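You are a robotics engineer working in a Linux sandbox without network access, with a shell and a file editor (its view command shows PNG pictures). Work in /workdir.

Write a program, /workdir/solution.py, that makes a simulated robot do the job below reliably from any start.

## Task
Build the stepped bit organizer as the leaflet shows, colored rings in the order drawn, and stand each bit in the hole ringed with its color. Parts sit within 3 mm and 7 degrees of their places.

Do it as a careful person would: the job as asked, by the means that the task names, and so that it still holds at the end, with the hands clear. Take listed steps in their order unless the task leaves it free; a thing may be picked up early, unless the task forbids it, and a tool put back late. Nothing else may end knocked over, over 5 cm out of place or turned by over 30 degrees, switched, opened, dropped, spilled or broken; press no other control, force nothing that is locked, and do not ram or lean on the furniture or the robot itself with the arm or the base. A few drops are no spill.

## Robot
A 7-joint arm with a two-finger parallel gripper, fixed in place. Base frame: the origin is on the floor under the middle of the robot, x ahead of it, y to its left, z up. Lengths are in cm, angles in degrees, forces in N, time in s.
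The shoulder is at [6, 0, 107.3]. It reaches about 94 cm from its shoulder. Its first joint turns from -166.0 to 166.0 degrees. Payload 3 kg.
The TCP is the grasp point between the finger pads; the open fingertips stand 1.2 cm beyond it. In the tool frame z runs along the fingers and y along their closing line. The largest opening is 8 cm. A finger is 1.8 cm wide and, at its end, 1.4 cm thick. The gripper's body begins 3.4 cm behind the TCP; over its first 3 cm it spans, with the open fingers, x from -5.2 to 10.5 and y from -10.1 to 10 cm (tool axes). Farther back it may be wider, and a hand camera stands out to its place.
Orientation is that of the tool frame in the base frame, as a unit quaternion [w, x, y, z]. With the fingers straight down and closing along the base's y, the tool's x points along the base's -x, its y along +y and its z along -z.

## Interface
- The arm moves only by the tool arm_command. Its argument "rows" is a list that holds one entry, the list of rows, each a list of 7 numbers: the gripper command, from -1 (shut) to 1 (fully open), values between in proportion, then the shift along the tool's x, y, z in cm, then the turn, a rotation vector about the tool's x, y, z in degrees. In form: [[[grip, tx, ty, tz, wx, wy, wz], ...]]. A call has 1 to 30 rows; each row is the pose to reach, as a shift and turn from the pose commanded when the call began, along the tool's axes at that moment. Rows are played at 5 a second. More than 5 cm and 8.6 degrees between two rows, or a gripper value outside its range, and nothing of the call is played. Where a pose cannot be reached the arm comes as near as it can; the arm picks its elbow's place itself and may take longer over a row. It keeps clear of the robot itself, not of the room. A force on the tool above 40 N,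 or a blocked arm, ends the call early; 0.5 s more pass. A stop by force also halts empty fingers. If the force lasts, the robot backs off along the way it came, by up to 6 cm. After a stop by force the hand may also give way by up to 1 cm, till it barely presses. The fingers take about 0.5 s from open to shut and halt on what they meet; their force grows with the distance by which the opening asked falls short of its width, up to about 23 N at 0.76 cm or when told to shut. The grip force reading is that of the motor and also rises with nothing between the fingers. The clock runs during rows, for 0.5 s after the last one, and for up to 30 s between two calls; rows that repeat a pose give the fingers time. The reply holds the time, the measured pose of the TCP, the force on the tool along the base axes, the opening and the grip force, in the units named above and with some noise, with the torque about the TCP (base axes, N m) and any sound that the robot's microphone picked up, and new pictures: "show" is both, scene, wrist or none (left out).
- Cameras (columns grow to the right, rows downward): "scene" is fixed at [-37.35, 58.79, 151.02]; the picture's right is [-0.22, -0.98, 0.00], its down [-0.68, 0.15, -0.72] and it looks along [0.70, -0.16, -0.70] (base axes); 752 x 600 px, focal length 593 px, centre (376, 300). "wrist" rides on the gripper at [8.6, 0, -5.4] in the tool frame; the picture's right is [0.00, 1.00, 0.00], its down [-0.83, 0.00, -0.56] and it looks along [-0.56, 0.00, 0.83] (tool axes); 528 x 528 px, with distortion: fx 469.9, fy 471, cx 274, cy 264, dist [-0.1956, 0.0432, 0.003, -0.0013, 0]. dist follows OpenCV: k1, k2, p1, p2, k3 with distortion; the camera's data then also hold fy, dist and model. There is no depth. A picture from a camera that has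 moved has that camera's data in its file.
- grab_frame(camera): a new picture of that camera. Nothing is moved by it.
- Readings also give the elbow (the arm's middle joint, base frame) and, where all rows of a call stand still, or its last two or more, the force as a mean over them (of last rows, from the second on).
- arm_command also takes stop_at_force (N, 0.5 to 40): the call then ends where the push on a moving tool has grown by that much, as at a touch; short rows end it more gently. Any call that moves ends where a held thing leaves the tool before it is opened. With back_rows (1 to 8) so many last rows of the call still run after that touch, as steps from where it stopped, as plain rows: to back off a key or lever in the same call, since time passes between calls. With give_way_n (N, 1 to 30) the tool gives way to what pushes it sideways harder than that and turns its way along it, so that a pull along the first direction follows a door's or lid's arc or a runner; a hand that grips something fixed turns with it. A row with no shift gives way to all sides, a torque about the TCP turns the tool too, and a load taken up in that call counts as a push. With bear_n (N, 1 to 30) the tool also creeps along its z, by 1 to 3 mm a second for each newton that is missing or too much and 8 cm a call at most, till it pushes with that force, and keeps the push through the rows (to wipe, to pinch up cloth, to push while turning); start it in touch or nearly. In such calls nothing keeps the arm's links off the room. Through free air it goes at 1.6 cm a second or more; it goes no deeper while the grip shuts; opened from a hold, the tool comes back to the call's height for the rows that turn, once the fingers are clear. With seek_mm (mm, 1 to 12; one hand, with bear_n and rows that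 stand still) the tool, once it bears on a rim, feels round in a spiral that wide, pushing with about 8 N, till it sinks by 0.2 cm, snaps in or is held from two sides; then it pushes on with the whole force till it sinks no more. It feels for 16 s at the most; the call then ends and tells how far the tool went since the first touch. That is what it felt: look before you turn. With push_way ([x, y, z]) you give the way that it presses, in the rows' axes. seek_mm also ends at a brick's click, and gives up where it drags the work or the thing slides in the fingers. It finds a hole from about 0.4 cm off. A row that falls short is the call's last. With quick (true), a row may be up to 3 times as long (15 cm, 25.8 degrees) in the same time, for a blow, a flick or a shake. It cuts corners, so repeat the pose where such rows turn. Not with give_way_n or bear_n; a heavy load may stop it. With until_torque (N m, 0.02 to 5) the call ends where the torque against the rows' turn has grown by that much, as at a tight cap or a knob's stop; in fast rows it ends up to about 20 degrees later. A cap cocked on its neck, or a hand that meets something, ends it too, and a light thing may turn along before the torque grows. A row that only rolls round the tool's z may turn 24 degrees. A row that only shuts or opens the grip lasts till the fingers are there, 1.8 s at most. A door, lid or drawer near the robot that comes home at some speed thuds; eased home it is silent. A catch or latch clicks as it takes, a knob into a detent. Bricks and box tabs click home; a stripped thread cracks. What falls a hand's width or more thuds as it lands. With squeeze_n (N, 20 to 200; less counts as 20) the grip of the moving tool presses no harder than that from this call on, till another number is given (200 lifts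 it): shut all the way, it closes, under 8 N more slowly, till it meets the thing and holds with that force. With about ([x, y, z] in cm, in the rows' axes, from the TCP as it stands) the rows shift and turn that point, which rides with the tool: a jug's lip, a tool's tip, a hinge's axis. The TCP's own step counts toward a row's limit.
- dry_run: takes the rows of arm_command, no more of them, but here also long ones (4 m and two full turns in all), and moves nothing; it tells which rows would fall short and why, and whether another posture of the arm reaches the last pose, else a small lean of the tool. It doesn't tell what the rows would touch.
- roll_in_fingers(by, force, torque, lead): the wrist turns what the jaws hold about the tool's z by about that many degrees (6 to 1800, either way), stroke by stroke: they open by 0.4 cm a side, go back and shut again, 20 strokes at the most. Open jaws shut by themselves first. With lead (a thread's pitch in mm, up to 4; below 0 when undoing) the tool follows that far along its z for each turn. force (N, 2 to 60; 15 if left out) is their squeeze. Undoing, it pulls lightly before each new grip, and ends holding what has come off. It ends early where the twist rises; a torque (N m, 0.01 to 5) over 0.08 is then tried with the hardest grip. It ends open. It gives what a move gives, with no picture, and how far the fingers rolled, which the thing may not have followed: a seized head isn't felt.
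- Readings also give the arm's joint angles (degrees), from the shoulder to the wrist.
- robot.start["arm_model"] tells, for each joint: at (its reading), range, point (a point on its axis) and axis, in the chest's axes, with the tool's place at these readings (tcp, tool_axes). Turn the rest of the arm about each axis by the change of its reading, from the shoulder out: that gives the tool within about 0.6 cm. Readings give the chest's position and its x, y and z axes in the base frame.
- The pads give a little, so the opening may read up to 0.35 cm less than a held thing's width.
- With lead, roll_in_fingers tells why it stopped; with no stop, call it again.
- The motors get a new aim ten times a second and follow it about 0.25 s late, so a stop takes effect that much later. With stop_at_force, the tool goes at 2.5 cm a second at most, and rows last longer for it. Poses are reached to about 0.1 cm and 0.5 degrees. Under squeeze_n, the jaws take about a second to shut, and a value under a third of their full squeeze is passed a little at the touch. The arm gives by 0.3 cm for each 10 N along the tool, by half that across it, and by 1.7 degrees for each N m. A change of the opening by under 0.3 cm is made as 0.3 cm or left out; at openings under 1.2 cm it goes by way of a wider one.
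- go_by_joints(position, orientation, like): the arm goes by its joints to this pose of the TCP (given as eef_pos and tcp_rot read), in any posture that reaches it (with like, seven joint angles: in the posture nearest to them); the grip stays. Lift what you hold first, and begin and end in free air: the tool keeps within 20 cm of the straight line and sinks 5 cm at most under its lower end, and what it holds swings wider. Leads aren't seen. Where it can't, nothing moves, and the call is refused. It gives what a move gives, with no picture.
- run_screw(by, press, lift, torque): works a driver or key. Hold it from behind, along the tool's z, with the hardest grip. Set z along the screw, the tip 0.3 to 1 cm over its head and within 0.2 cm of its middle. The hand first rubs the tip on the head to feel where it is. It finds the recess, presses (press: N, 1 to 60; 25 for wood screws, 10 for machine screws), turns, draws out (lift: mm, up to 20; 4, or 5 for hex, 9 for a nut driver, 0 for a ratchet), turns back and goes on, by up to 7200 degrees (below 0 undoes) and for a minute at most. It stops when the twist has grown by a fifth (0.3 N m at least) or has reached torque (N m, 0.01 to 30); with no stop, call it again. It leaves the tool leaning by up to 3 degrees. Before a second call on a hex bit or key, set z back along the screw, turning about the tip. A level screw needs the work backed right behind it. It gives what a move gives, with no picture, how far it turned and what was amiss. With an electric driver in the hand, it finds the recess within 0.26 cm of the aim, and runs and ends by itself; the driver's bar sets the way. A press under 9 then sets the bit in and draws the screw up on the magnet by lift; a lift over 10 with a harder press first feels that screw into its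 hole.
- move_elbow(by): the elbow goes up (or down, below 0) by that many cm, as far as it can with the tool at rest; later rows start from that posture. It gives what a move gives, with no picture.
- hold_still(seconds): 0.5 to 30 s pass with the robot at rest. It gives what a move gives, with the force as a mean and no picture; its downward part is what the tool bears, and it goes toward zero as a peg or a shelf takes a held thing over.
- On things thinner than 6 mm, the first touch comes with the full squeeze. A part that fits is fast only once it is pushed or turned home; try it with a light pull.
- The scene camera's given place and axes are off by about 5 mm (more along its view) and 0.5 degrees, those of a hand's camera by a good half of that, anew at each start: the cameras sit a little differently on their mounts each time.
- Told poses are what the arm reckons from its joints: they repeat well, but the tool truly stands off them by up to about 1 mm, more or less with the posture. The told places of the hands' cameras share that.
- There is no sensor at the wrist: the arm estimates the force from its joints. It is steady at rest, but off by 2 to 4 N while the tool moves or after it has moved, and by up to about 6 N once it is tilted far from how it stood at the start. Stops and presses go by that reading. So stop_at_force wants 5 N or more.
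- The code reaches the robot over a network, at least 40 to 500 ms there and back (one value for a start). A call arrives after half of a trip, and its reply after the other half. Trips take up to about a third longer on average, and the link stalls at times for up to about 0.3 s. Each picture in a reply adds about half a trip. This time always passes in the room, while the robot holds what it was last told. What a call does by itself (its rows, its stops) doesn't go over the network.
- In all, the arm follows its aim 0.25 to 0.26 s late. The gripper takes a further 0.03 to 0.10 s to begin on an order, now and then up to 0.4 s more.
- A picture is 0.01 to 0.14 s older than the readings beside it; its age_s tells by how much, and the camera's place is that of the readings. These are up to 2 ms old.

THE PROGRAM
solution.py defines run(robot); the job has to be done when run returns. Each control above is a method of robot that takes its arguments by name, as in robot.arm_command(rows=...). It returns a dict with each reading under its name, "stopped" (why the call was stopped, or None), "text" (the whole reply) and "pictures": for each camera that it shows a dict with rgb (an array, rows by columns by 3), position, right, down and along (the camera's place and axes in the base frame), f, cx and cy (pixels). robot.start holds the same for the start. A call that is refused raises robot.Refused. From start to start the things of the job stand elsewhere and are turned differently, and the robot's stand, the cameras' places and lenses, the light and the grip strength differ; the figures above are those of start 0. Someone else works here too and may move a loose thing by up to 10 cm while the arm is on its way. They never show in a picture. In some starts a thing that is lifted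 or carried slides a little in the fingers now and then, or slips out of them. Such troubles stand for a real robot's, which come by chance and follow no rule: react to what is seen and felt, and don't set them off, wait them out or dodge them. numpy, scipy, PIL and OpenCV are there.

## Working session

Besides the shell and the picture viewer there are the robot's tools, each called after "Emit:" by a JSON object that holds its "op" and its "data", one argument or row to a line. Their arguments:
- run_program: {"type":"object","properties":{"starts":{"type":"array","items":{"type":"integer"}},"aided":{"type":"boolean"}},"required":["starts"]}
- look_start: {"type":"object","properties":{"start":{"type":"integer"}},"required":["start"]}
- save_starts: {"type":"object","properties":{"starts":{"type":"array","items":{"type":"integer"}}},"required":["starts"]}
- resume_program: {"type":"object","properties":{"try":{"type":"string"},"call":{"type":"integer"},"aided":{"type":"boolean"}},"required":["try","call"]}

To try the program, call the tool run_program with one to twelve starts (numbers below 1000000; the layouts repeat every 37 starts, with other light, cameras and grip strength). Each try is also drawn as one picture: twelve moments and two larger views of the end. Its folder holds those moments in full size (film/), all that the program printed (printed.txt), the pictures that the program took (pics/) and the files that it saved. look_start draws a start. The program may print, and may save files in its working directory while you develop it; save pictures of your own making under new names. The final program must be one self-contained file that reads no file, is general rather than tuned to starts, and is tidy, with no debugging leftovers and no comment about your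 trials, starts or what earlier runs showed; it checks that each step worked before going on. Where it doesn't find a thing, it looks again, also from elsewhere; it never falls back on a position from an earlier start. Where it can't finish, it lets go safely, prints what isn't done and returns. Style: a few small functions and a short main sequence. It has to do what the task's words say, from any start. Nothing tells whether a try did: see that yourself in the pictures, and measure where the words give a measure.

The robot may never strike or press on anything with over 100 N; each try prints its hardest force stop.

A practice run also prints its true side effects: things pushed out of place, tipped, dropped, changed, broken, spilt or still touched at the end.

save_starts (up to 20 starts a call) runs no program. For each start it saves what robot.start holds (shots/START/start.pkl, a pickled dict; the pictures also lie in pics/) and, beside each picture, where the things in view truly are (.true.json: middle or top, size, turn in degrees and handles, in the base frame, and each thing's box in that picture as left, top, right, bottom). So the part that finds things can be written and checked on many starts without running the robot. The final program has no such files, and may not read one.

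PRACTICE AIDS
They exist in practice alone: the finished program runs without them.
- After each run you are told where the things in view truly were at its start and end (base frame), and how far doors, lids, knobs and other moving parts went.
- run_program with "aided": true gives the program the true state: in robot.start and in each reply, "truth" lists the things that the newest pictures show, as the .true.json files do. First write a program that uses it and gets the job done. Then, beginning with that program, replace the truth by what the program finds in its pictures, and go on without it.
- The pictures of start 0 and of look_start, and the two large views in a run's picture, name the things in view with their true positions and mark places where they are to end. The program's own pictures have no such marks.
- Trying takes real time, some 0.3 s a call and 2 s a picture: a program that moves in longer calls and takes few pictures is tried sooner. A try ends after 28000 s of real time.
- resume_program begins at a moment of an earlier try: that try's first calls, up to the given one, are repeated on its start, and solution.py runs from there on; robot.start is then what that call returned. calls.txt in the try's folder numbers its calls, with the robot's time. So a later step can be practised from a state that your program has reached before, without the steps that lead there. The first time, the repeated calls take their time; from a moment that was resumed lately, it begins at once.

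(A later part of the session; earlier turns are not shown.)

```bash
cd /workdir; ls; wc -l src/*.py; cat build.sh devtail.py; cat src/a_model.py src/b_kit.py
```

```text
ba0.py
ba1.py
build.sh
dbg.py
devtail.py
ex_seek.py
ex_wiggle.py
exlib.py
explore1.py
geo.py
pics
runs
shots
sol.py
solution.py
src
start0
t_station.py
tmp
tools_bright.py
tools_montage.py
  172 src/a_model.py
  167 src/b_kit.py
  250 src/c_vision.py
  104 src/d_arm.py
  188 src/e_job.py
  217 src/f_plan.py
 1098 total
#!/bin/bash
cd /workdir; cat src/[a-z]_*.py devtail.py > sol.py; cp sol.py solution.py; python -c "import sol"


# ===== development only =====
import pickle as _pickle, time as _time, traceback as _tb
np.set_printoptions(precision=2, suppress=True, linewidth=200)
_LOG, _VIEWS, _JOB = [], [], []
def _fmt(a):
    if isinstance(a, np.ndarray) and a.shape == (4, 4): return str(to_vector(a).round(2))
    if isinstance(a, (float, np.floating)): return f"{a:.2f}"
    return str(a)
def note(*a):
    t = _JOB[0].arm.reply.get("time_s", 0) if _JOB else 0
    _LOG.append(f"{t:.0f}s v{len(_VIEWS)-1} " + " ".join(_fmt(x) for x in a))
    if _JOB: open("notes.txt", "a").write(_LOG[-1] + "\n")
_look = Arm.look
def _look2(self):
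    v = _look(self); j = _JOB[0]
    _VIEWS.append(dict(pic=self.reply["pictures"]["wrist"], eef=self.reply["eef_pos"], gap=self.gap, mount=self.mount, t=self.reply["time_s"],
                       station=j.station, held=j.held and j.held.name, hold=j.hold, poses={p.name: p.pose for p in j.parts}, truth=self.reply.get("truth")))
    return v
Arm.look = _look2
_init = Job.__init__
def _init2(self, robot):
    _init(self, robot); _JOB[:] = [self]
Job.__init__ = _init2
_run = run
def run(robot):
    t = _time.process_time(); _LOG.clear(); _VIEWS.clear()
    try:
        _run(robot)
    except Exception:
        note("CRASH", _tb.format_exc()); print(_tb.format_exc()[-600:])
    note("cpu", _time.process_time() - t)
    for v in _VIEWS:
        v["pic"] = dict(v["pic"], rgb=cv2.imencode(".jpg", v["pic"]["rgb"], [cv2.IMWRITE_JPEG_QUALITY, 97, cv2.IMWRITE_JPEG_SAMPLING_FACTOR, cv2.IMWRITE_JPEG_SAMPLING_FACTOR_444])[1])
    _pickle.dump(_VIEWS, open("views.pkl", "wb"))
"""Builds the stepped bit organizer and stands each bit in the hole ringed with its colour.

Lengths are in cm and angles in degrees. A pose is a 4 x 4 matrix, in the robot's base frame unless
said otherwise. Every part is located by fitting the edges of its model to the hand camera's
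pictures: before it is taken, while it is held and after it has been set down.
"""
from collections import namedtuple
from functools import cached_property
from itertools import chain, islice, product

import cv2
import numpy as np
from numpy.linalg import inv, norm
from scipy.ndimage import gaussian_filter1d
from scipy.optimize import least_squares, linear_sum_assignment
from scipy.spatial.transform import Rotation


# ------------------------------------------------------------------------------------------ poses

def shift(x=0.0, y=0.0, z=0.0):
    pose = np.eye(4)
    pose[:3, 3] = x, y, z
    return pose


def turn(x=0.0, y=0.0, z=0.0):
    pose = np.eye(4)
    pose[:3, :3] = cv2.Rodrigues(np.radians([x, y, z]))[0]
    return pose


def from_vector(vector):
    return shift(*vector[:3]) @ turn(*vector[3:6])


def to_vector(pose):
    return np.r_[pose[:3, 3], Rotation.from_matrix(pose[:3, :3]).as_rotvec(degrees=True)]


def apply(pose, points):
    return np.asarray(points, float) @ pose[:3, :3].T + pose[:3, 3]


def bearing(vector):
    return np.degrees(np.arctan2(vector[1], vector[0]))


def lean(pose):
    """The angle between the pose's z axis and the vertical."""
    return np.degrees(np.arccos(np.clip(pose[2, 2], -1, 1)))


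def wrap(angle):
    return (angle + 180) % 360 - 180


def near(pose, other, distance, angle):
    difference = to_vector(inv(pose) @ other)
    return norm(difference[:3]) < distance and norm(difference[3:]) < angle


def circle(radius, count=12):
    angles = np.linspace(0, 2 * np.pi, count, endpoint=False)
    return radius * np.c_[np.cos(angles), np.sin(angles), 0 * angles]


# ----------------------------------------------------------------------------------------- shapes

class Solid:
    """A box, or a cylinder about its z axis."""

    def __init__(self, pose, half, is_round=False):
        self.pose, self.half, self.is_round = pose, np.array(half, float), is_round
        self.inverse = inv(pose)

    def moved(self, pose):
        return Solid(pose @ self.pose, self.half, self.is_round)

    def distance(self, points):
        local = apply(self.inverse, points)
        beyond = np.abs(local) - self.half
        if self.is_round:
            beyond = np.c_[norm(local[:, :2], axis=1) - self.half[0], beyond[:, 2]]
        return norm(np.maximum(beyond, 0), axis=1) + np.minimum(beyond.max(1), 0)

    def hides(self, points, eye, margin):
        """Whether the solid, grown by the margin, stands between each point and the eye."""
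        start = apply(self.inverse, eye)
        way = apply(self.inverse, points) - start + 1e-9
        half = self.half + margin
        ends = np.array([-half - start, half - start])[:, None] / way
        enter, leave = ends.min(0).max(1), ends.max(0).min(1)
        if self.is_round:
            square = (way[:, :2] ** 2).sum(1)
            middle = -way[:, :2] @ start[:2] / square
            chord = np.sqrt(np.maximum(middle ** 2 - (start[:2] @ start[:2] - half[0] ** 2) / square, 0))
            enter, leave = np.maximum(enter, middle - chord), np.minimum(leave, middle + chord)
        return np.maximum(enter, 0) < np.minimum(leave, 1 - 4 * max(margin, 0) / norm(way, axis=1))

    def skin(self, step):
        """Points on the surface of the solid's box."""
        axes = [np.linspace(-h, h, int(2 * h / step) + 2) for h in self.half]
        points = np.array(list(product(*axes)))
        return apply(self.pose, points[(np.abs(points) >= self.half).any(1)])


def clearance(points, solids):
    """The least distance between the points and the solids, as far as it is under 3 cm."""
    middle = points.mean(0, keepdims=True)
    reach = norm(points - middle, axis=1).max() + 3
    return min([3] + [solid.distance(points).min() for solid in solids if solid.distance(middle)[0] < reach])


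def box(x, y, z):
    return Solid(shift(*np.mean([x, y, z], 1)), np.ptp([x, y, z], axis=1) / 2)


def rod(radius, z, y=0.0):
    return Solid(shift(0, y, np.mean(z)), (radius, radius, np.ptp(z) / 2), True)


def loop(corners):
    return list(zip(corners, np.roll(corners, 1, axis=0)))


def rectangle(x, y, z):
    return loop([(x[0], y[0], z), (x[1], y[0], z), (x[1], y[1], z), (x[0], y[1], z)])


def prism(x, section):
    """The edges of a section in y and z that is drawn out along x."""
    near, far = ([(end, y, z) for y, z in section] for end in x)
    return loop(near) + loop(far) + list(zip(near, far))


class Shape:
    """Solids, and the edges that show: lines, level circles (x, y, z, r) and the flanks of round
    pieces, which are given by their two rims."""

    def __init__(self, solids, lines=(), circles=(), flanks=()):
        self.solids, self.lines, self.circles, self.flanks = solids, list(lines), circles, flanks

    def at(self, pose):
        return [solid.moved(pose) for solid in self.solids]

    @cached_property
    def skin(self):
        return np.vstack([solid.skin(0.7) for solid in self.solids])

    def flank_lines(self, eye):
        for (x, y, z0, r0), (_, _, z1, r1) in self.flanks:
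            across = eye[:2] - (x, y)
            cosine = (r0 + (r1 - r0) / (z1 - z0) * (eye[2] - z0)) / norm(across)
            for sign in (-1, 1) if abs(cosine) < 1 else ():
                angle = np.radians(bearing(across)) + sign * np.arccos(cosine)
                yield [(x + r * np.cos(angle), y + r * np.sin(angle), z) for z, r in ((z0, r0), (z1, r1))]

    def outline(self, eye):
        """Points on the edges that face the eye and the edges' directions, in the shape's frame."""
        points, tangents = [], []
        for a, b in np.array(self.lines + list(self.flank_lines(eye)), float):
            count = int(norm(b - a) / (0.01 * norm((a + b) / 2 - eye)))
            points.append(np.linspace(a, b, count + 2)[1:-1])
            tangents.append(np.tile((b - a) / norm(b - a), (count, 1)))
        for x, y, z, r in self.circles:
            spokes = circle(1, int(700 * r / norm(eye - (x, y, z))))
            points.append(spokes * r + (x, y, z))
            tangents.append(np.cross((0, 0, 1), spokes))
        points, tangents = np.vstack(points), np.vstack(tangents)
        shown = ~np.any([solid.hides(points, eye, -0.02) for solid in self.solids], axis=0)
        return points[shown], tangents[shown]


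# ---------------------------------------------------------------------------------------- the kit

# The station's frame lies in the middle of the base's top: x runs to the right, y to the leaflet.
BASE_HEIGHT, MAT_Z, BENCH_Z = 77.4, -1.9, -3.4
SLOT_X, SLOT_DEPTH, STEP_LENGTH, STEP_RISE, PEG_HEIGHT = 11.9, 1.2, 4.6, 2.4, 1.2
RAIL_HALF, RAIL_HEIGHT, RING_RADIUS = (13.1, 1.6), 2.0, 1.2
HOLE_DEPTH, SHANK_RADIUS, SHANK_LENGTH = 1.6, 0.16, 3.3
BLOCK_PLACE = shift(30, -3.25, 0.1)
BLOCK_HOLES = [shift(x, y, -HOLE_DEPTH) for x, y in product((-5, 0, 5), (-8.25, -2.75, 2.75, 8.25))]

# The leaflet's rails from the front to the back: the rings' pitch and their colours from the left.
LEAFLET = {"five hole rail": (4.4, ("pink", "green", "orange", "blue", "grey")),
           "four hole rail": (5.2, ("brown", "black", "red", "purple")),
           "three hole rail": (6.4, ("white", "yellow", "teal"))}

# Each head's profile as (height over the tip, radius).
HEADS = {"pink": ((3.3, 0.8), (4.25, 0.8), (5.6, 0.2)),
         "green": ((3.3, 0.65), (5.1, 0.65)),
         "orange": ((3.3, 0.7), (4.8, 0.7), (5.6, 0.2)),
         "blue": ((3.3, 0.95), (4.2, 0.95)),
         "grey": ((3.3, 0.5), (3.7, 0.8), (4.7, 0.8)),
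         "brown": ((3.3, 0.75), (4.9, 0.75)),
         "black": ((3.3, 0.65), (4.7, 0.65)),
         "red": ((3.3, 1.1), (4.3, 1.1)),
         "purple": ((3.3, 0.9), (3.5, 1.1), (4.3, 1.1), (4.5, 0.9)),
         "white": ((3.3, 1.0), (4.6, 1.0)),
         "yellow": ((3.3, 1.0), (3.5, 1.2), (4.2, 1.2), (4.4, 1.0)),
         "teal": ((3.3, 0.65), (4.6, 0.65), (5.8, 0.2))}

# Colours against the pale wood, as logarithms: of the green light, of red to green and of blue to green.
COLOURS = {"pink": (-0.7, 0.6, 0.95), "green": (-0.4, -1.45, -0.2), "orange": (-0.9, 0.85, -0.55),
           "blue": (-0.9, -1.1, 1.8), "grey": (-0.5, -0.4, 0.7), "brown": (-1.5, 0.2, 0.35),
           "black": (-1.6, -0.35, 0.6), "red": (-1.4, 1.3, 0.6), "purple": (-1.2, 0.1, 1.85),
           "white": (0.6, -0.35, 0.6), "yellow": (0.4, -0.1, -1.3), "teal": (-0.6, -1.7, 0.6),
           "wood": (0, 0, 0), "mat": (-1.4, -0.85, 0.5), "bench": (-0.9, 0.1, 0.05)}


def slab_shape(half, depth, marks=(), circles=()):
    """A box under its frame's origin, with further lines and circles on it."""
    x, y = (-half[0], half[0]), (-half[1], half[1])
    edges = prism(x, [(y[0], 0), (y[1], 0), (y[1], -depth), (y[0], -depth)])
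    return Shape([box(x, y, (-depth, 0))], edges + list(marks), circles)


def side_shape():
    """A stepped side over the middle of its foot; the steps rise along y."""
    ends, tops = STEP_LENGTH * (np.arange(4) - 1.5), STEP_RISE * np.arange(1, 4)
    section = [(ends[0], 0)] + [(ends[i + k], tops[i]) for i in range(3) for k in (0, 1)] + [(ends[3], 0)]
    solids = [box((-0.6, 0.6), (ends[i], ends[3]), (0, tops[i])) for i in range(3)]
    solids += [rod(0.29, (top, top + PEG_HEIGHT), end + STEP_LENGTH / 2) for end, top in zip(ends, tops)]
    return Shape(solids, prism((-0.585, 0.585), section))


def ring_places(rail):
    pitch, colours = LEAFLET[rail]
    return {colour: pitch * (i - (len(colours) - 1) / 2) for i, colour in enumerate(colours)}


def rail_shape(rail):
    circles = [(x, 0, 0, r) for x in ring_places(rail).values() for r in (RING_RADIUS, 0.36)]
    return slab_shape(RAIL_HALF, RAIL_HEIGHT, circles=circles)


def bit_shape(colour):
    """A bit that stands on the tip of its shank."""
    rims = [(0, 0, z, r) for z, r in HEADS[colour]]
    shank = [(0, 0, z, SHANK_RADIUS) for z in (0, SHANK_LENGTH)]
    flanks = [shank] + list(zip(rims, rims[1:]))
    solids = [rod(min(a[3], b[3]), (a[2], b[2])) for a, b in flanks]
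    return Shape(solids, circles=[shank[0], *rims], flanks=flanks)


BASE = slab_shape((13.8, 8.2), 1.8, [line for x in (-SLOT_X, SLOT_X)
                                     for line in rectangle((x - 0.64, x + 0.64), (-6.95, 6.95), 0)])
BLOCK = slab_shape((7.5, 10.75), 2.0)
MAT = box((-40, 40), (-20.2, 9.8), (BENCH_Z, MAT_Z))
FURNITURE = [MAT, box((-70, 70), (-22, 33), (BENCH_Z - 8, BENCH_Z)), box((-99, 99), (31, 40), (BENCH_Z, 60)),
             box((-23, 23), (-0.5, 1), (0, 33)).moved(shift(0, 13, BENCH_Z) @ turn(x=-33))]

# The hand, in the tool's frame.
FINGERS_DOWN = turn(y=180)
CAMERA_MOUNT = shift(8.62, 0, -5.42) @ turn(y=-34.22) @ turn(z=90)
HAND_BODY = [box((-2.1, 2.1), (-10.1, 10.1), (-10, -3.5)), box((-5.2, -2.1), (-1.5, 1.5), (-8.5, -4.3)),
             box((-1.5, 1.5), (-1.5, 1.5), (-2.6, 0)).moved(CAMERA_MOUNT), box((-4.5, 4.5), (-4.5, 4.5), (-16, -10))]
BODY_SKIN = np.vstack([solid.skin(0.8) for solid in HAND_BODY] + [box((-8, 8), (-8, 8), (-28, -16)).skin(3)])
FINGER = [box((-0.9, 0.9), (0, 1.4), (-0.8, 1.2)), box((-1, 1), (0.8, 2.1), (-2.0, -0.8)),
          box((-1.1, 1.1), (0, 2.7), (-3.6, -2.0))]
FINGER_SKIN = np.vstack([solid.skin(0.4) for solid in FINGER])


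def finger_poses(opening):
    return [turn(z=angle) @ shift(y=opening / 2) for angle in (0, 180)]


def finger_skin(opening):
    return np.vstack([apply(pose, FINGER_SKIN) for pose in finger_poses(opening)])


# ------------------------------------------------------------------------------------------ parts

# The tool's pose on a part, the part's width there, a cost, and whether the pads lie flat on it.
Grip = namedtuple("Grip", "pose width cost square", defaults=[True])

# Where a part is put, how far it sinks in there, and the (shape, pose) pairs that the camera aims by.
Place = namedtuple("Place", "pose entry marks", defaults=[0, ()])


def variants(pose, width, cost, pitches, square=True):
    """A grip with the camera to either side, and pitched about the closing line."""
    return [Grip(pose @ FINGERS_DOWN @ turn(z=flip) @ turn(y=pitch), width, cost + abs(pitch) / 20, square)
            for flip in (0, 180) for pitch in pitches]


class Part:
    """A loose part. Its goal is given on the base; its pose is None while it is unknown."""
    spins = [np.eye(4)]
    swatches = ()

    def __init__(self, name, shape, goal):
        self.name, self.shape, self.goal, self.pose, self.done = name, shape, goal, None, False

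    def miss(self, pose, wanted):
        """How far the part's key points lie from where they are wanted, at the most, along each axis."""
        return np.abs(apply(inv(wanted) @ pose, self.key_points) - self.key_points).max(0)


class Side(Part):
    entry, hover, play, aside = SLOT_DEPTH, 0.35, 0.06, shift(4.5, 2.5, -1.5)
    key_points = np.array([(0, -6.9, 0), (0, 6.9, 0)])
    search_spread, attitudes = (0.1, 0.1, 0.05, 0.3, 0.5, 0.3), [turn(z=90)]
    grips = variants(shift(0, 3.6, 5.8) @ turn(z=90), 1.2, 0, (0, 15, -15, 30))

    def __init__(self, name, sign):
        super().__init__(name, side_shape(), shift(sign * SLOT_X, 0, -SLOT_DEPTH))
        self.parking = shift(sign * 18.5, -3, -3)


class Rail(Part):
    entry, hover, play, aside = PEG_HEIGHT, 0.4, 0.1, shift(6, 3.5, -4)
    key_points = np.array([(-SLOT_X, 0, -RAIL_HEIGHT), (SLOT_X, 0, -RAIL_HEIGHT)])
    search_spread, attitudes = (0.3, 0.3, 0.3, 4, 1, 1), [shift(z=RAIL_HEIGHT)]
    faces = [shift(z=-1) @ turn(x=90 * k) @ shift(z=(1.0, 1.6)[k % 2]) for k in range(4)]
    grips = [grip for k, face in enumerate(faces) for x, roll in product((0, 3, -3, 6, -6, 9, -9), (0, 13, -13))
             for grip in variants(face @ shift(x, 0, -0.35) @ turn(x=roll), (3.2, 2.0)[k % 2],
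                                  abs(x) / 3 + abs(roll) / 4, (0, 15, -15, 30), not roll and abs(x) < 7)]

    def __init__(self, name, step):
        height = STEP_RISE * (step + 1) - SLOT_DEPTH + RAIL_HEIGHT
        super().__init__(name, rail_shape(name), shift(0, STEP_LENGTH * (step - 1), height))
        beside = np.vstack([circle(0.3, 6) + (x, 0, 0) for x in (-1.7, 1.7)])
        self.swatches = [("wood" if k else colour, *(apply(face @ shift(x), p) for p in (circle(0.75), beside)))
                         for k, face in enumerate(self.faces) for colour, x in ring_places(name).items()]


class Bit(Part):
    entry, hover, play, aside = HOLE_DEPTH, 0.85, 0.15, None
    key_points, search_spread = np.zeros((1, 3)), (0.08, 0.08, 0.04, 1.5, 1.5, 0.01)
    spins = [turn(z=angle) for angle in range(0, 360, 15)]

    def __init__(self, colour, rail):
        self.colour, self.rail, self.hole = colour, rail, shift(ring_places(rail.name)[colour], 0, -HOLE_DEPTH)
        super().__init__(colour + " bit", bit_shape(colour), rail.goal @ self.hole)
        width = 2 * max(radius for _, radius in HEADS[colour])
        self.grips = [Grip(shift(z=3.85) @ FINGERS_DOWN @ turn(y=pitch) @ shift(z=-0.35), width, abs(pitch) / 10)
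                      for pitch in (0, -8, -15, 12, 20, 28, 36)]
```

```bash
cd /workdir; cat src/c_vision.py src/d_arm.py
```

```text
# ----------------------------------------------------------------------------------------- vision

class View:
    """One picture, with the pose of its camera and what the hand hides in it."""

    def __init__(self, picture):
        self.light = (picture["rgb"].astype(np.float32) / 255) ** 2.2
        self.size = np.array(self.light.shape[1::-1])
        self.focal = np.array([picture["f"], picture.get("fy", picture["f"])])
        self.centre = np.array([picture["cx"], picture["cy"]])
        self.lens = picture.get("dist", np.zeros(5))
        axes = np.array([picture["right"], picture["down"], picture["along"]]).T
        self.pose = shift(*picture["position"])
        self.pose[:3, :3] = Rotation.from_matrix(axes).as_matrix()
        self.hand, self.fingers = None, []

    def mount_on(self, hand_position, mount, gap):
        """Takes the hand's turn from the camera's finer reading, then puts the camera on its true mount."""
        self.hand = self.pose @ inv(CAMERA_MOUNT)
        self.hand[:3, 3] = hand_position
        self.pose = self.hand @ mount
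        self.fingers = [solid.moved(self.hand @ pose) for pose in finger_poses(gap) for solid in FINGER]
        return self

    def pixels(self, local):
        """Where points of the camera's frame appear."""
        flat = np.clip(local[..., :2] / np.maximum(local[..., 2:], 1e-3), -1.2, 1.2)
        k1, k2, p1, p2, k3 = self.lens
        square = (flat ** 2).sum(-1, keepdims=True)
        gain = 1 + square * (k1 + square * (k2 + square * k3)) + 2 * flat @ [[p2], [p1]]
        return (flat * gain + square * [p2, p1]) * self.focal + self.centre

    def project(self, points):
        return self.pixels(apply(inv(self.pose), points))

    def shows(self, points, others=(), margin=0.05):
        pixels = self.project(points)
        shown = ((pixels > 5) & (pixels < self.size - 6)).all(1)
        for solid in [*others, *self.fingers]:
            shown &= ~solid.hides(points, self.pose[:3, 3], margin)
        return shown

    @staticmethod
    def read(image, pixels):
        rows = pixels.astype(np.float32).reshape(len(pixels), -1, 2)
        values = cv2.remap(image, rows, None, cv2.INTER_LINEAR, borderMode=cv2.BORDER_REPLICATE)
        return values.reshape(pixels.shape[:-1] + image.shape[2:])

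    @cached_property
    def tones(self):
        return np.log(cv2.GaussianBlur(self.light, (0, 0), 1.2) + 0.003)

    @cached_property
    def colours(self):
        return self.tones @ np.float32([[0, 1, 0], [1, -1, -1], [0, 0, 1]])

    def colour_at(self, points, others=()):
        """The median colour of the points, or None where most of them are hidden."""
        shown = self.shows(points, others, margin=-0.02)
        if shown.mean() > 0.5:
            return np.median(self.read(self.colours, self.project(points[shown])), axis=0)

    @cached_property
    def edge_maps(self):
        """How clear an edge is at each pixel, for eight directions of its normal."""
        dy, dx = np.gradient(self.tones, axis=(0, 1))
        slopes = np.array([norm(dx * np.cos(a) + dy * np.sin(a), axis=2) for a in np.arange(8) * np.pi / 8])
        slopes = np.maximum(slopes - np.roll(slopes, 4, axis=0), 0)
        return np.array([cv2.GaussianBlur(s ** 2 / (s ** 2 + 0.08 ** 2), (0, 0), 1.0) for s in slopes])

    def edge_offsets(self, pixels, normals, reach):
        """The distance along each normal to the best edge within reach, and a weight for it."""
        across, along = np.arange(-reach - 3, reach + 3.1, 0.5), np.arange(-2, 3)
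        grid = (pixels[:, None, None] + across[:, None, None] * normals[:, None, None]
                + along[:, None] * (normals[:, ::-1] * (1, -1))[:, None, None])
        profiles = self.read(self.light, grid).mean(2)
        slope = norm(gaussian_filter1d(profiles, 1.6, axis=1, order=1), axis=2)
        slope /= profiles.mean((1, 2))[:, None] + 0.005
        peaks = (slope >= np.roll(slope, 1, 1)) & (slope > np.roll(slope, -1, 1)) & (np.abs(across) <= reach)
        best = np.argmax(slope * peaks * np.exp(-(across / reach) ** 2), axis=1)
        rows = np.arange(len(best))
        before, top, after = (slope[rows, (best + k) % len(across)] for k in (-1, 0, 1))
        offsets = across[best] + 0.25 * (before - after) / np.minimum(before - 2 * top + after, -1e-9)
        weights = peaks[rows, best] * top ** 2 / (top ** 2 + 0.05 ** 2)
        return np.clip(offsets, -reach, reach), weights


class Trace:
    """The visible edge points of a (shape, pose) piece in a view, and how they move with the unknowns.
    seat(view, x) takes points from the base frame, where the piece is expected, to the camera's."""

    def __init__(self, piece, view, seat, x, others):
        (shape, pose), local = piece, seat(view, x)
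        points, tangents = shape.outline(inv(local @ pose)[:3, 3])
        points, tangents = apply(pose, points), tangents @ pose[:3, :3].T
        shown = view.shows(apply(view.pose @ local, points), others)
        points, tangents = points[shown], tangents[shown]
        self.view, self.pixels = view, view.pixels(apply(local, points))
        ahead = view.pixels(apply(local, points + 0.01 * tangents)) - self.pixels
        self.normals = ahead[:, ::-1] * (1, -1) / (norm(ahead, axis=1)[:, None] + 1e-12)
        self.motion = np.array([view.pixels(apply(seat(view, x + 1e-3 * unit), points)) - self.pixels
                                for unit in np.eye(len(x))]) / 1e-3

    def clarity(self, changes):
        """The summed clarity of the picture's edges under the trace, for many changes of the unknowns."""
        moved = np.clip(np.rint(self.pixels + np.tensordot(changes, self.motion, 1)), 0, self.view.size - 1)
        columns, rows = np.moveaxis(moved.astype(int), -1, 0)
        direction = np.rint(np.arctan2(self.normals[:, 1], self.normals[:, 0]) * 8 / np.pi).astype(int) % 8
        return self.view.edge_maps[direction, rows, columns].sum(1)

    def misses(self, reach):
        offsets, weights = self.view.edge_offsets(self.pixels, self.normals, reach)
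        return np.c_[(self.motion * self.normals).sum(2).T, offsets, weights]


def vote(traces, spread):
    """Draws changes of the unknowns at random and closes in on the one that covers most edges."""
    random, count = np.random.default_rng(0), sum(len(trace.pixels) for trace in traces)
    changes = np.zeros((1, len(spread)))
    for scale, keep in ((1, 60), (0.35, 30), (0.15, 10), (0.06, 1)):
        changes = np.r_[changes, np.resize(changes, (2000, len(spread)))
                        + scale * spread * random.normal(size=(2000, len(spread)))]
        score = sum(trace.clarity(changes) for trace in traces) / count
        changes = changes[np.argsort(0.002 * ((changes / spread) ** 2).sum(1) - score)[:keep]]
    return changes[0]


def align(pieces, views, seat, spread, others=(), wide=True):
    """The unknowns, of the given prior spread, that lay the edges of the (shape, pose) pieces on those
    of the pictures, and the share of their visible edges that the pictures then confirm."""
    spread = np.array(spread, float)
    x = np.zeros(len(spread))
    for reach in [None, 5, 3, 2, 2] if wide else [3, 2]:
        traces = [trace for view in views for piece in pieces
                  if len((trace := Trace(piece, view, seat, x, others)).pixels)]
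        if sum(len(trace.pixels) for trace in traces) < 12:
            return 0 * x, 0.0
        if reach is None:
            x = vote(traces, spread)
            continue
        table = np.vstack([trace.misses(reach) for trace in traces])
        slopes, offsets, weights, change = table[:, :-2], table[:, -2], table[:, -1], 0 * x
        for _ in range(8):
            trust = weights / (1 + ((offsets - slopes @ change) / (0.25 * reach)) ** 2)
            change = np.linalg.solve(slopes.T * trust @ slopes + np.diag(spread ** -2),
                                     slopes.T @ (trust * offsets) - x / spread ** 2)
        x = x + change
    return x, np.mean(weights * (np.abs(offsets - slopes @ change) < 0.8))


def fit_together(pieces, views, spread, pivot, others=(), wide=True):
    """The motion that brings the pieces to where they are seen; the spread is along and about the pivot."""
    back = inv(pivot)
    x, support = align(pieces, views, lambda view, x: inv(view.pose) @ pivot @ from_vector(x) @ back,
                       spread, others, wide)
    return pivot @ from_vector(x) @ back, support


def fit(shape, pose, views, spread, others=(), pivot=None, wide=True):
    motion, support = fit_together([(shape, pose)], views, spread, pose if pivot is None else pivot, others, wide)
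    return motion @ pose, support


def colour_distance(difference, colour):
    return norm((difference - COLOURS[colour]) * (0.5, 1, 1), axis=-1)


def colours_agree(part, pose, views, others):
    """How well the part's visible patches have their colours, from 0 to 1; plain wood proves less."""
    scores, solids = [], part.shape.at(pose) + others
    for view, (colour, *patches) in product(views, part.swatches):
        patch, wood = (view.colour_at(apply(pose, points), solids) for points in patches)
        normal = pose[:3, :3] @ np.cross(*(patches[0][[3, 6]] - patches[0][0]))
        sight = view.pose[:3, 3] - apply(pose, patches[0][0])
        if patch is not None and wood is not None and normal @ sight > 0.3 * norm(normal) * norm(sight):
            scores.append((np.exp(-(colour_distance(patch - wood, colour) / 0.8) ** 4), 1 + 3 * (colour != "wood")))
    if not scores:
        return 0.8 if part.swatches else 1.0
    values, weights = np.transpose(scores)
    return np.average(values, weights=weights) * (1.0 if weights.max() > 1 else 0.8)


def plan_grid(half, step):
    """Level points round the origin, as rows along y and columns along x."""
    x, y = np.meshgrid(*(step * np.arange(-int(h / step), int(h / step) + 1) for h in half))
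    return np.dstack([x, y, 0 * x])


def match(view, image, middle, radius, step, pattern, angles, others=()):
    """The level poses at which a pattern best matches the image as seen from above, the best first."""
    points = apply(middle, plan_grid((radius, radius), step))
    plan = View.read(image, view.project(points))
    hidden = ~view.shows(points.reshape(-1, 3), others).reshape(points.shape[:2])
    if hidden.all():
        return []
    plan[hidden] = np.median(plan[~hidden], axis=0)
    plan += np.random.default_rng(0).normal(0, 0.03, plan.shape).astype(np.float32)
    centre, found = len(plan) // 2, []
    for angle in angles:
        turned = cv2.warpAffine(plan, cv2.getRotationMatrix2D((centre, centre), float(angle), 1), plan.shape[:2],
                                borderMode=cv2.BORDER_REPLICATE)
        scores = cv2.matchTemplate(turned, pattern.astype(np.float32), cv2.TM_CCOEFF_NORMED)
        _, score, _, corner = cv2.minMaxLoc(scores)
        x, y = step * (np.array(corner) + np.array(pattern.shape[1::-1]) // 2 - centre)
        found.append((score, middle @ turn(z=angle) @ shift(x, y)))
    return sorted(found, key=lambda entry: -entry[0])


def spot_station(view):
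    """The station's rough pose, from the pattern of the green mat with the base and the block on it."""
    points = plan_grid((46, 22), 1.0) + (0, -1, MAT_Z - 0.1)
    flat, raised = points.reshape(-1, 3), points.reshape(-1, 3) + (0, 0, 1)
    covered = np.min([solid.distance(raised) for solid in BASE.solids + BLOCK.at(BLOCK_PLACE)], axis=0) < 0
    pattern = ((MAT.distance(flat) < 0) & ~covered).reshape(points.shape[:2])
    green = view.tones @ np.float32([-0.5, 1, -0.5])
    green = np.clip(green - np.median(green), 0, 0.4)
    found = match(view, green, shift(45, 10, BASE_HEIGHT - 1), 110, 1.0, pattern, np.arange(-180, 30, 1.5))
    return found[0][1] @ shift(0, 1, 1) if found and found[0][0] > 0.35 else None


def rail_pattern(rail, ringed, step):
    """A rail as seen from above, on a ground between the mat's and the bench's colour."""
    x, y, _ = np.moveaxis(plan_grid(np.add(RAIL_HALF, 0.8), step), -1, 0)
    pattern = np.tile(np.mean([COLOURS["mat"], COLOURS["bench"]], axis=0), (*x.shape, 1))
    pattern[(np.abs(x) < RAIL_HALF[0]) & (np.abs(y) < (RAIL_HALF[1] if ringed else 1.3))] = COLOURS["wood"]
    for colour, place in ring_places(rail.name).items() if ringed else ():
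        pattern[np.hypot(x - place, y) < RING_RADIUS] = COLOURS[colour]
    return cv2.GaussianBlur(pattern, (0, 0), 1.0)


def rail_guesses(rail, view, middle, others, ringed):
    """Rough poses of a rail: by its rings if they face up, else by its outline, lying on any face."""
    found = match(view, view.colours, middle @ shift(z=-0.6), 36, 0.3, rail_pattern(rail, ringed, 0.3),
                  np.arange(0, 360 if ringed else 180, 3), others)
    kept = []
    for score, pose in found:
        if score > 0.3 and not any(near(pose, other, 3, 15) for other in kept):
            kept.append(pose)
    rolls = (0, 25, -25) if ringed else (0, 30, -30, 90, -90, 180)
    return [pose @ shift(z=-1) @ turn(z=flip) @ turn(x=roll) @ shift(z=1)
            for pose in kept[:2] for roll in rolls for flip in ((0,) if ringed else (0, 180))]


def best_fit(part, guesses, views, spread, others):
    """The score and the fitted pose of the guess that the pictures confirm best."""
    fits = [fit(part.shape, guess, views, spread, others) for guess in guesses]
    scored = [(support * colours_agree(part, pose, views, others), pose) for pose, support in fits]
    return max(scored, key=lambda entry: entry[0], default=(0, None))


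# -------------------------------------------------------------------------------------------- arm

class Setback(Exception):
    """A step has not worked."""


class Arm:
    """The robot's arm. Rows count from the pose last commanded, so that pose is kept as the aim."""

    def __init__(self, robot):
        self.robot, self.reply = robot, robot.start
        self.aim, self.opening, self.mount = self.pose, 8.0, CAMERA_MOUNT
        self.shoulder = np.add(robot.start["chest position"], robot.start["arm_model"]["point"][1])

    @property
    def pose(self):
        pose = shift(*self.reply["eef_pos"])
        pose[:3, :3] = Rotation.from_quat(np.roll(self.reply["tcp_rot"], -1)).as_matrix()
        return pose

    @property
    def gap(self):
        return self.reply["finger_gap"]

    def outward(self, point):
        return bearing(point - self.shoulder)

    def twist(self, pose):
        """About the last joint's angle at that pose."""
        return wrap(self.outward(pose[:3, 3]) - bearing(pose[:3, 1]) + 135) - 45

    def may_reach(self, pose):
        flange = apply(pose, (0, 0, -20.7)) - self.shoulder
        along = flange @ pose[:3, 2]
        stretch = np.hypot(along, np.sqrt(flange @ flange - along ** 2) - 8.8)
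        return 22 < stretch < 69.8 and -198 < self.twist(pose) < 108

    def line(self, start, end, step=3.0, angle=7.0):
        """Poses along a straight move, with the hand turning the way that its last joint allows."""
        spin = wrap(self.outward(end[:3, 3]) - self.outward(start[:3, 3])) + self.twist(start) - self.twist(end)
        tilt, way = to_vector(inv(turn(z=spin) @ start) @ end)[3:], end[:3, 3] - start[:3, 3]
        count = int(max(norm(way) / step, (abs(spin) + norm(tilt)) / angle)) + 1
        poses = [turn(z=share * spin) @ start @ turn(*share * tilt) for share in np.arange(1, count + 1) / count]
        for i, pose in enumerate(poses):
            pose[:3, 3] = start[:3, 3] + way * (i + 1) / count
        return poses

    def row(self, pose, opening):
        return [float(np.clip(opening / 4 - 1, -1, 1)), *to_vector(inv(self.aim) @ pose).tolist()]

    def reaches(self, waypoints):
        legs = [self.line(start, end, 60, 80) for start, end in zip([self.aim, *waypoints], waypoints)]
        rows = [self.row(pose, self.opening) for leg in legs for pose in leg]
        return "would fall short" not in self.robot.dry_run(rows=[rows])

    def play(self, poses, **options):
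        """Runs through the poses and tells why they were stopped, if they were."""
        for first in range(0, len(poses), 22):
            batch = poses[first:first + 22]
            self.reply = self.robot.arm_command(rows=[[self.row(pose, self.opening) for pose in batch]], **options)
            self.aim = batch[-1]
            if self.reply["stopped"] or not near(self.aim, self.pose, 1.0, 3):
                self.aim = shift(*(self.pose - self.aim)[:3, 3]) @ self.aim
                if not near(self.aim, self.pose, 1.0, 0.7):
                    self.aim = self.pose
                return self.reply["stopped"] or "the arm fell short"

    def move(self, *waypoints, step=3.0):
        legs = [self.line(start, end, step) for start, end in zip([self.aim, *waypoints], waypoints)]
        if reason := self.play([pose for leg in legs for pose in leg + leg[-1:] * (len(leg) > 1)]):
            raise Setback(reason)

    def feel(self, pose, force):
        """Moves gently towards the pose, as far as nothing pushes back with that force."""
        self.play(self.line(self.aim, pose, 0.4), stop_at_force=force)

    def wiggle(self, centre, radius):
        """Presses lightly, circles and twists about the centre, so that a part on a rim finds its way in."""
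        poses = []
        for i in range(1, 22):
            size = min(i / 10, 1) * (i < 20)
            step = turn(z=75 * i) @ shift(size * radius, 0, -0.14) @ turn(z=size * 0.5 * np.sin(1.9 * i) - 75 * i)
            poses.append(centre @ step @ inv(centre) @ self.aim)
        self.play(poses, stop_at_force=14)

    def grip(self, *openings):
        self.reply = self.robot.arm_command(rows=[[self.row(self.aim, opening) for opening in openings]])
        self.opening = openings[-1]

    def look(self):
        """A picture from the hand, once it has settled; the pose read then also corrects the aim."""
        self.reply = self.robot.arm_command(rows=[[self.row(self.aim, self.opening)] * 2], show="wrist")
        view = View(self.reply["pictures"]["wrist"]).mount_on(self.reply["eef_pos"], self.mount, self.gap)
        share = 0.3 if near(self.aim, view.hand, 0.2, 0.7) else 1.0
        self.aim = self.aim @ from_vector(share * to_vector(inv(self.aim) @ view.hand))
        return view

    def viewpoints(self, point, distance, side, elevation):
        """Poses from which the camera faces the point, lower and lower; side counts from straight outward."""
        for angle in range(elevation, 29, -4):
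            camera = turn(z=self.outward(point) + side + 90) @ turn(x=90 + angle) @ shift(z=-distance)
            yield shift(*point) @ camera @ inv(self.mount)
```

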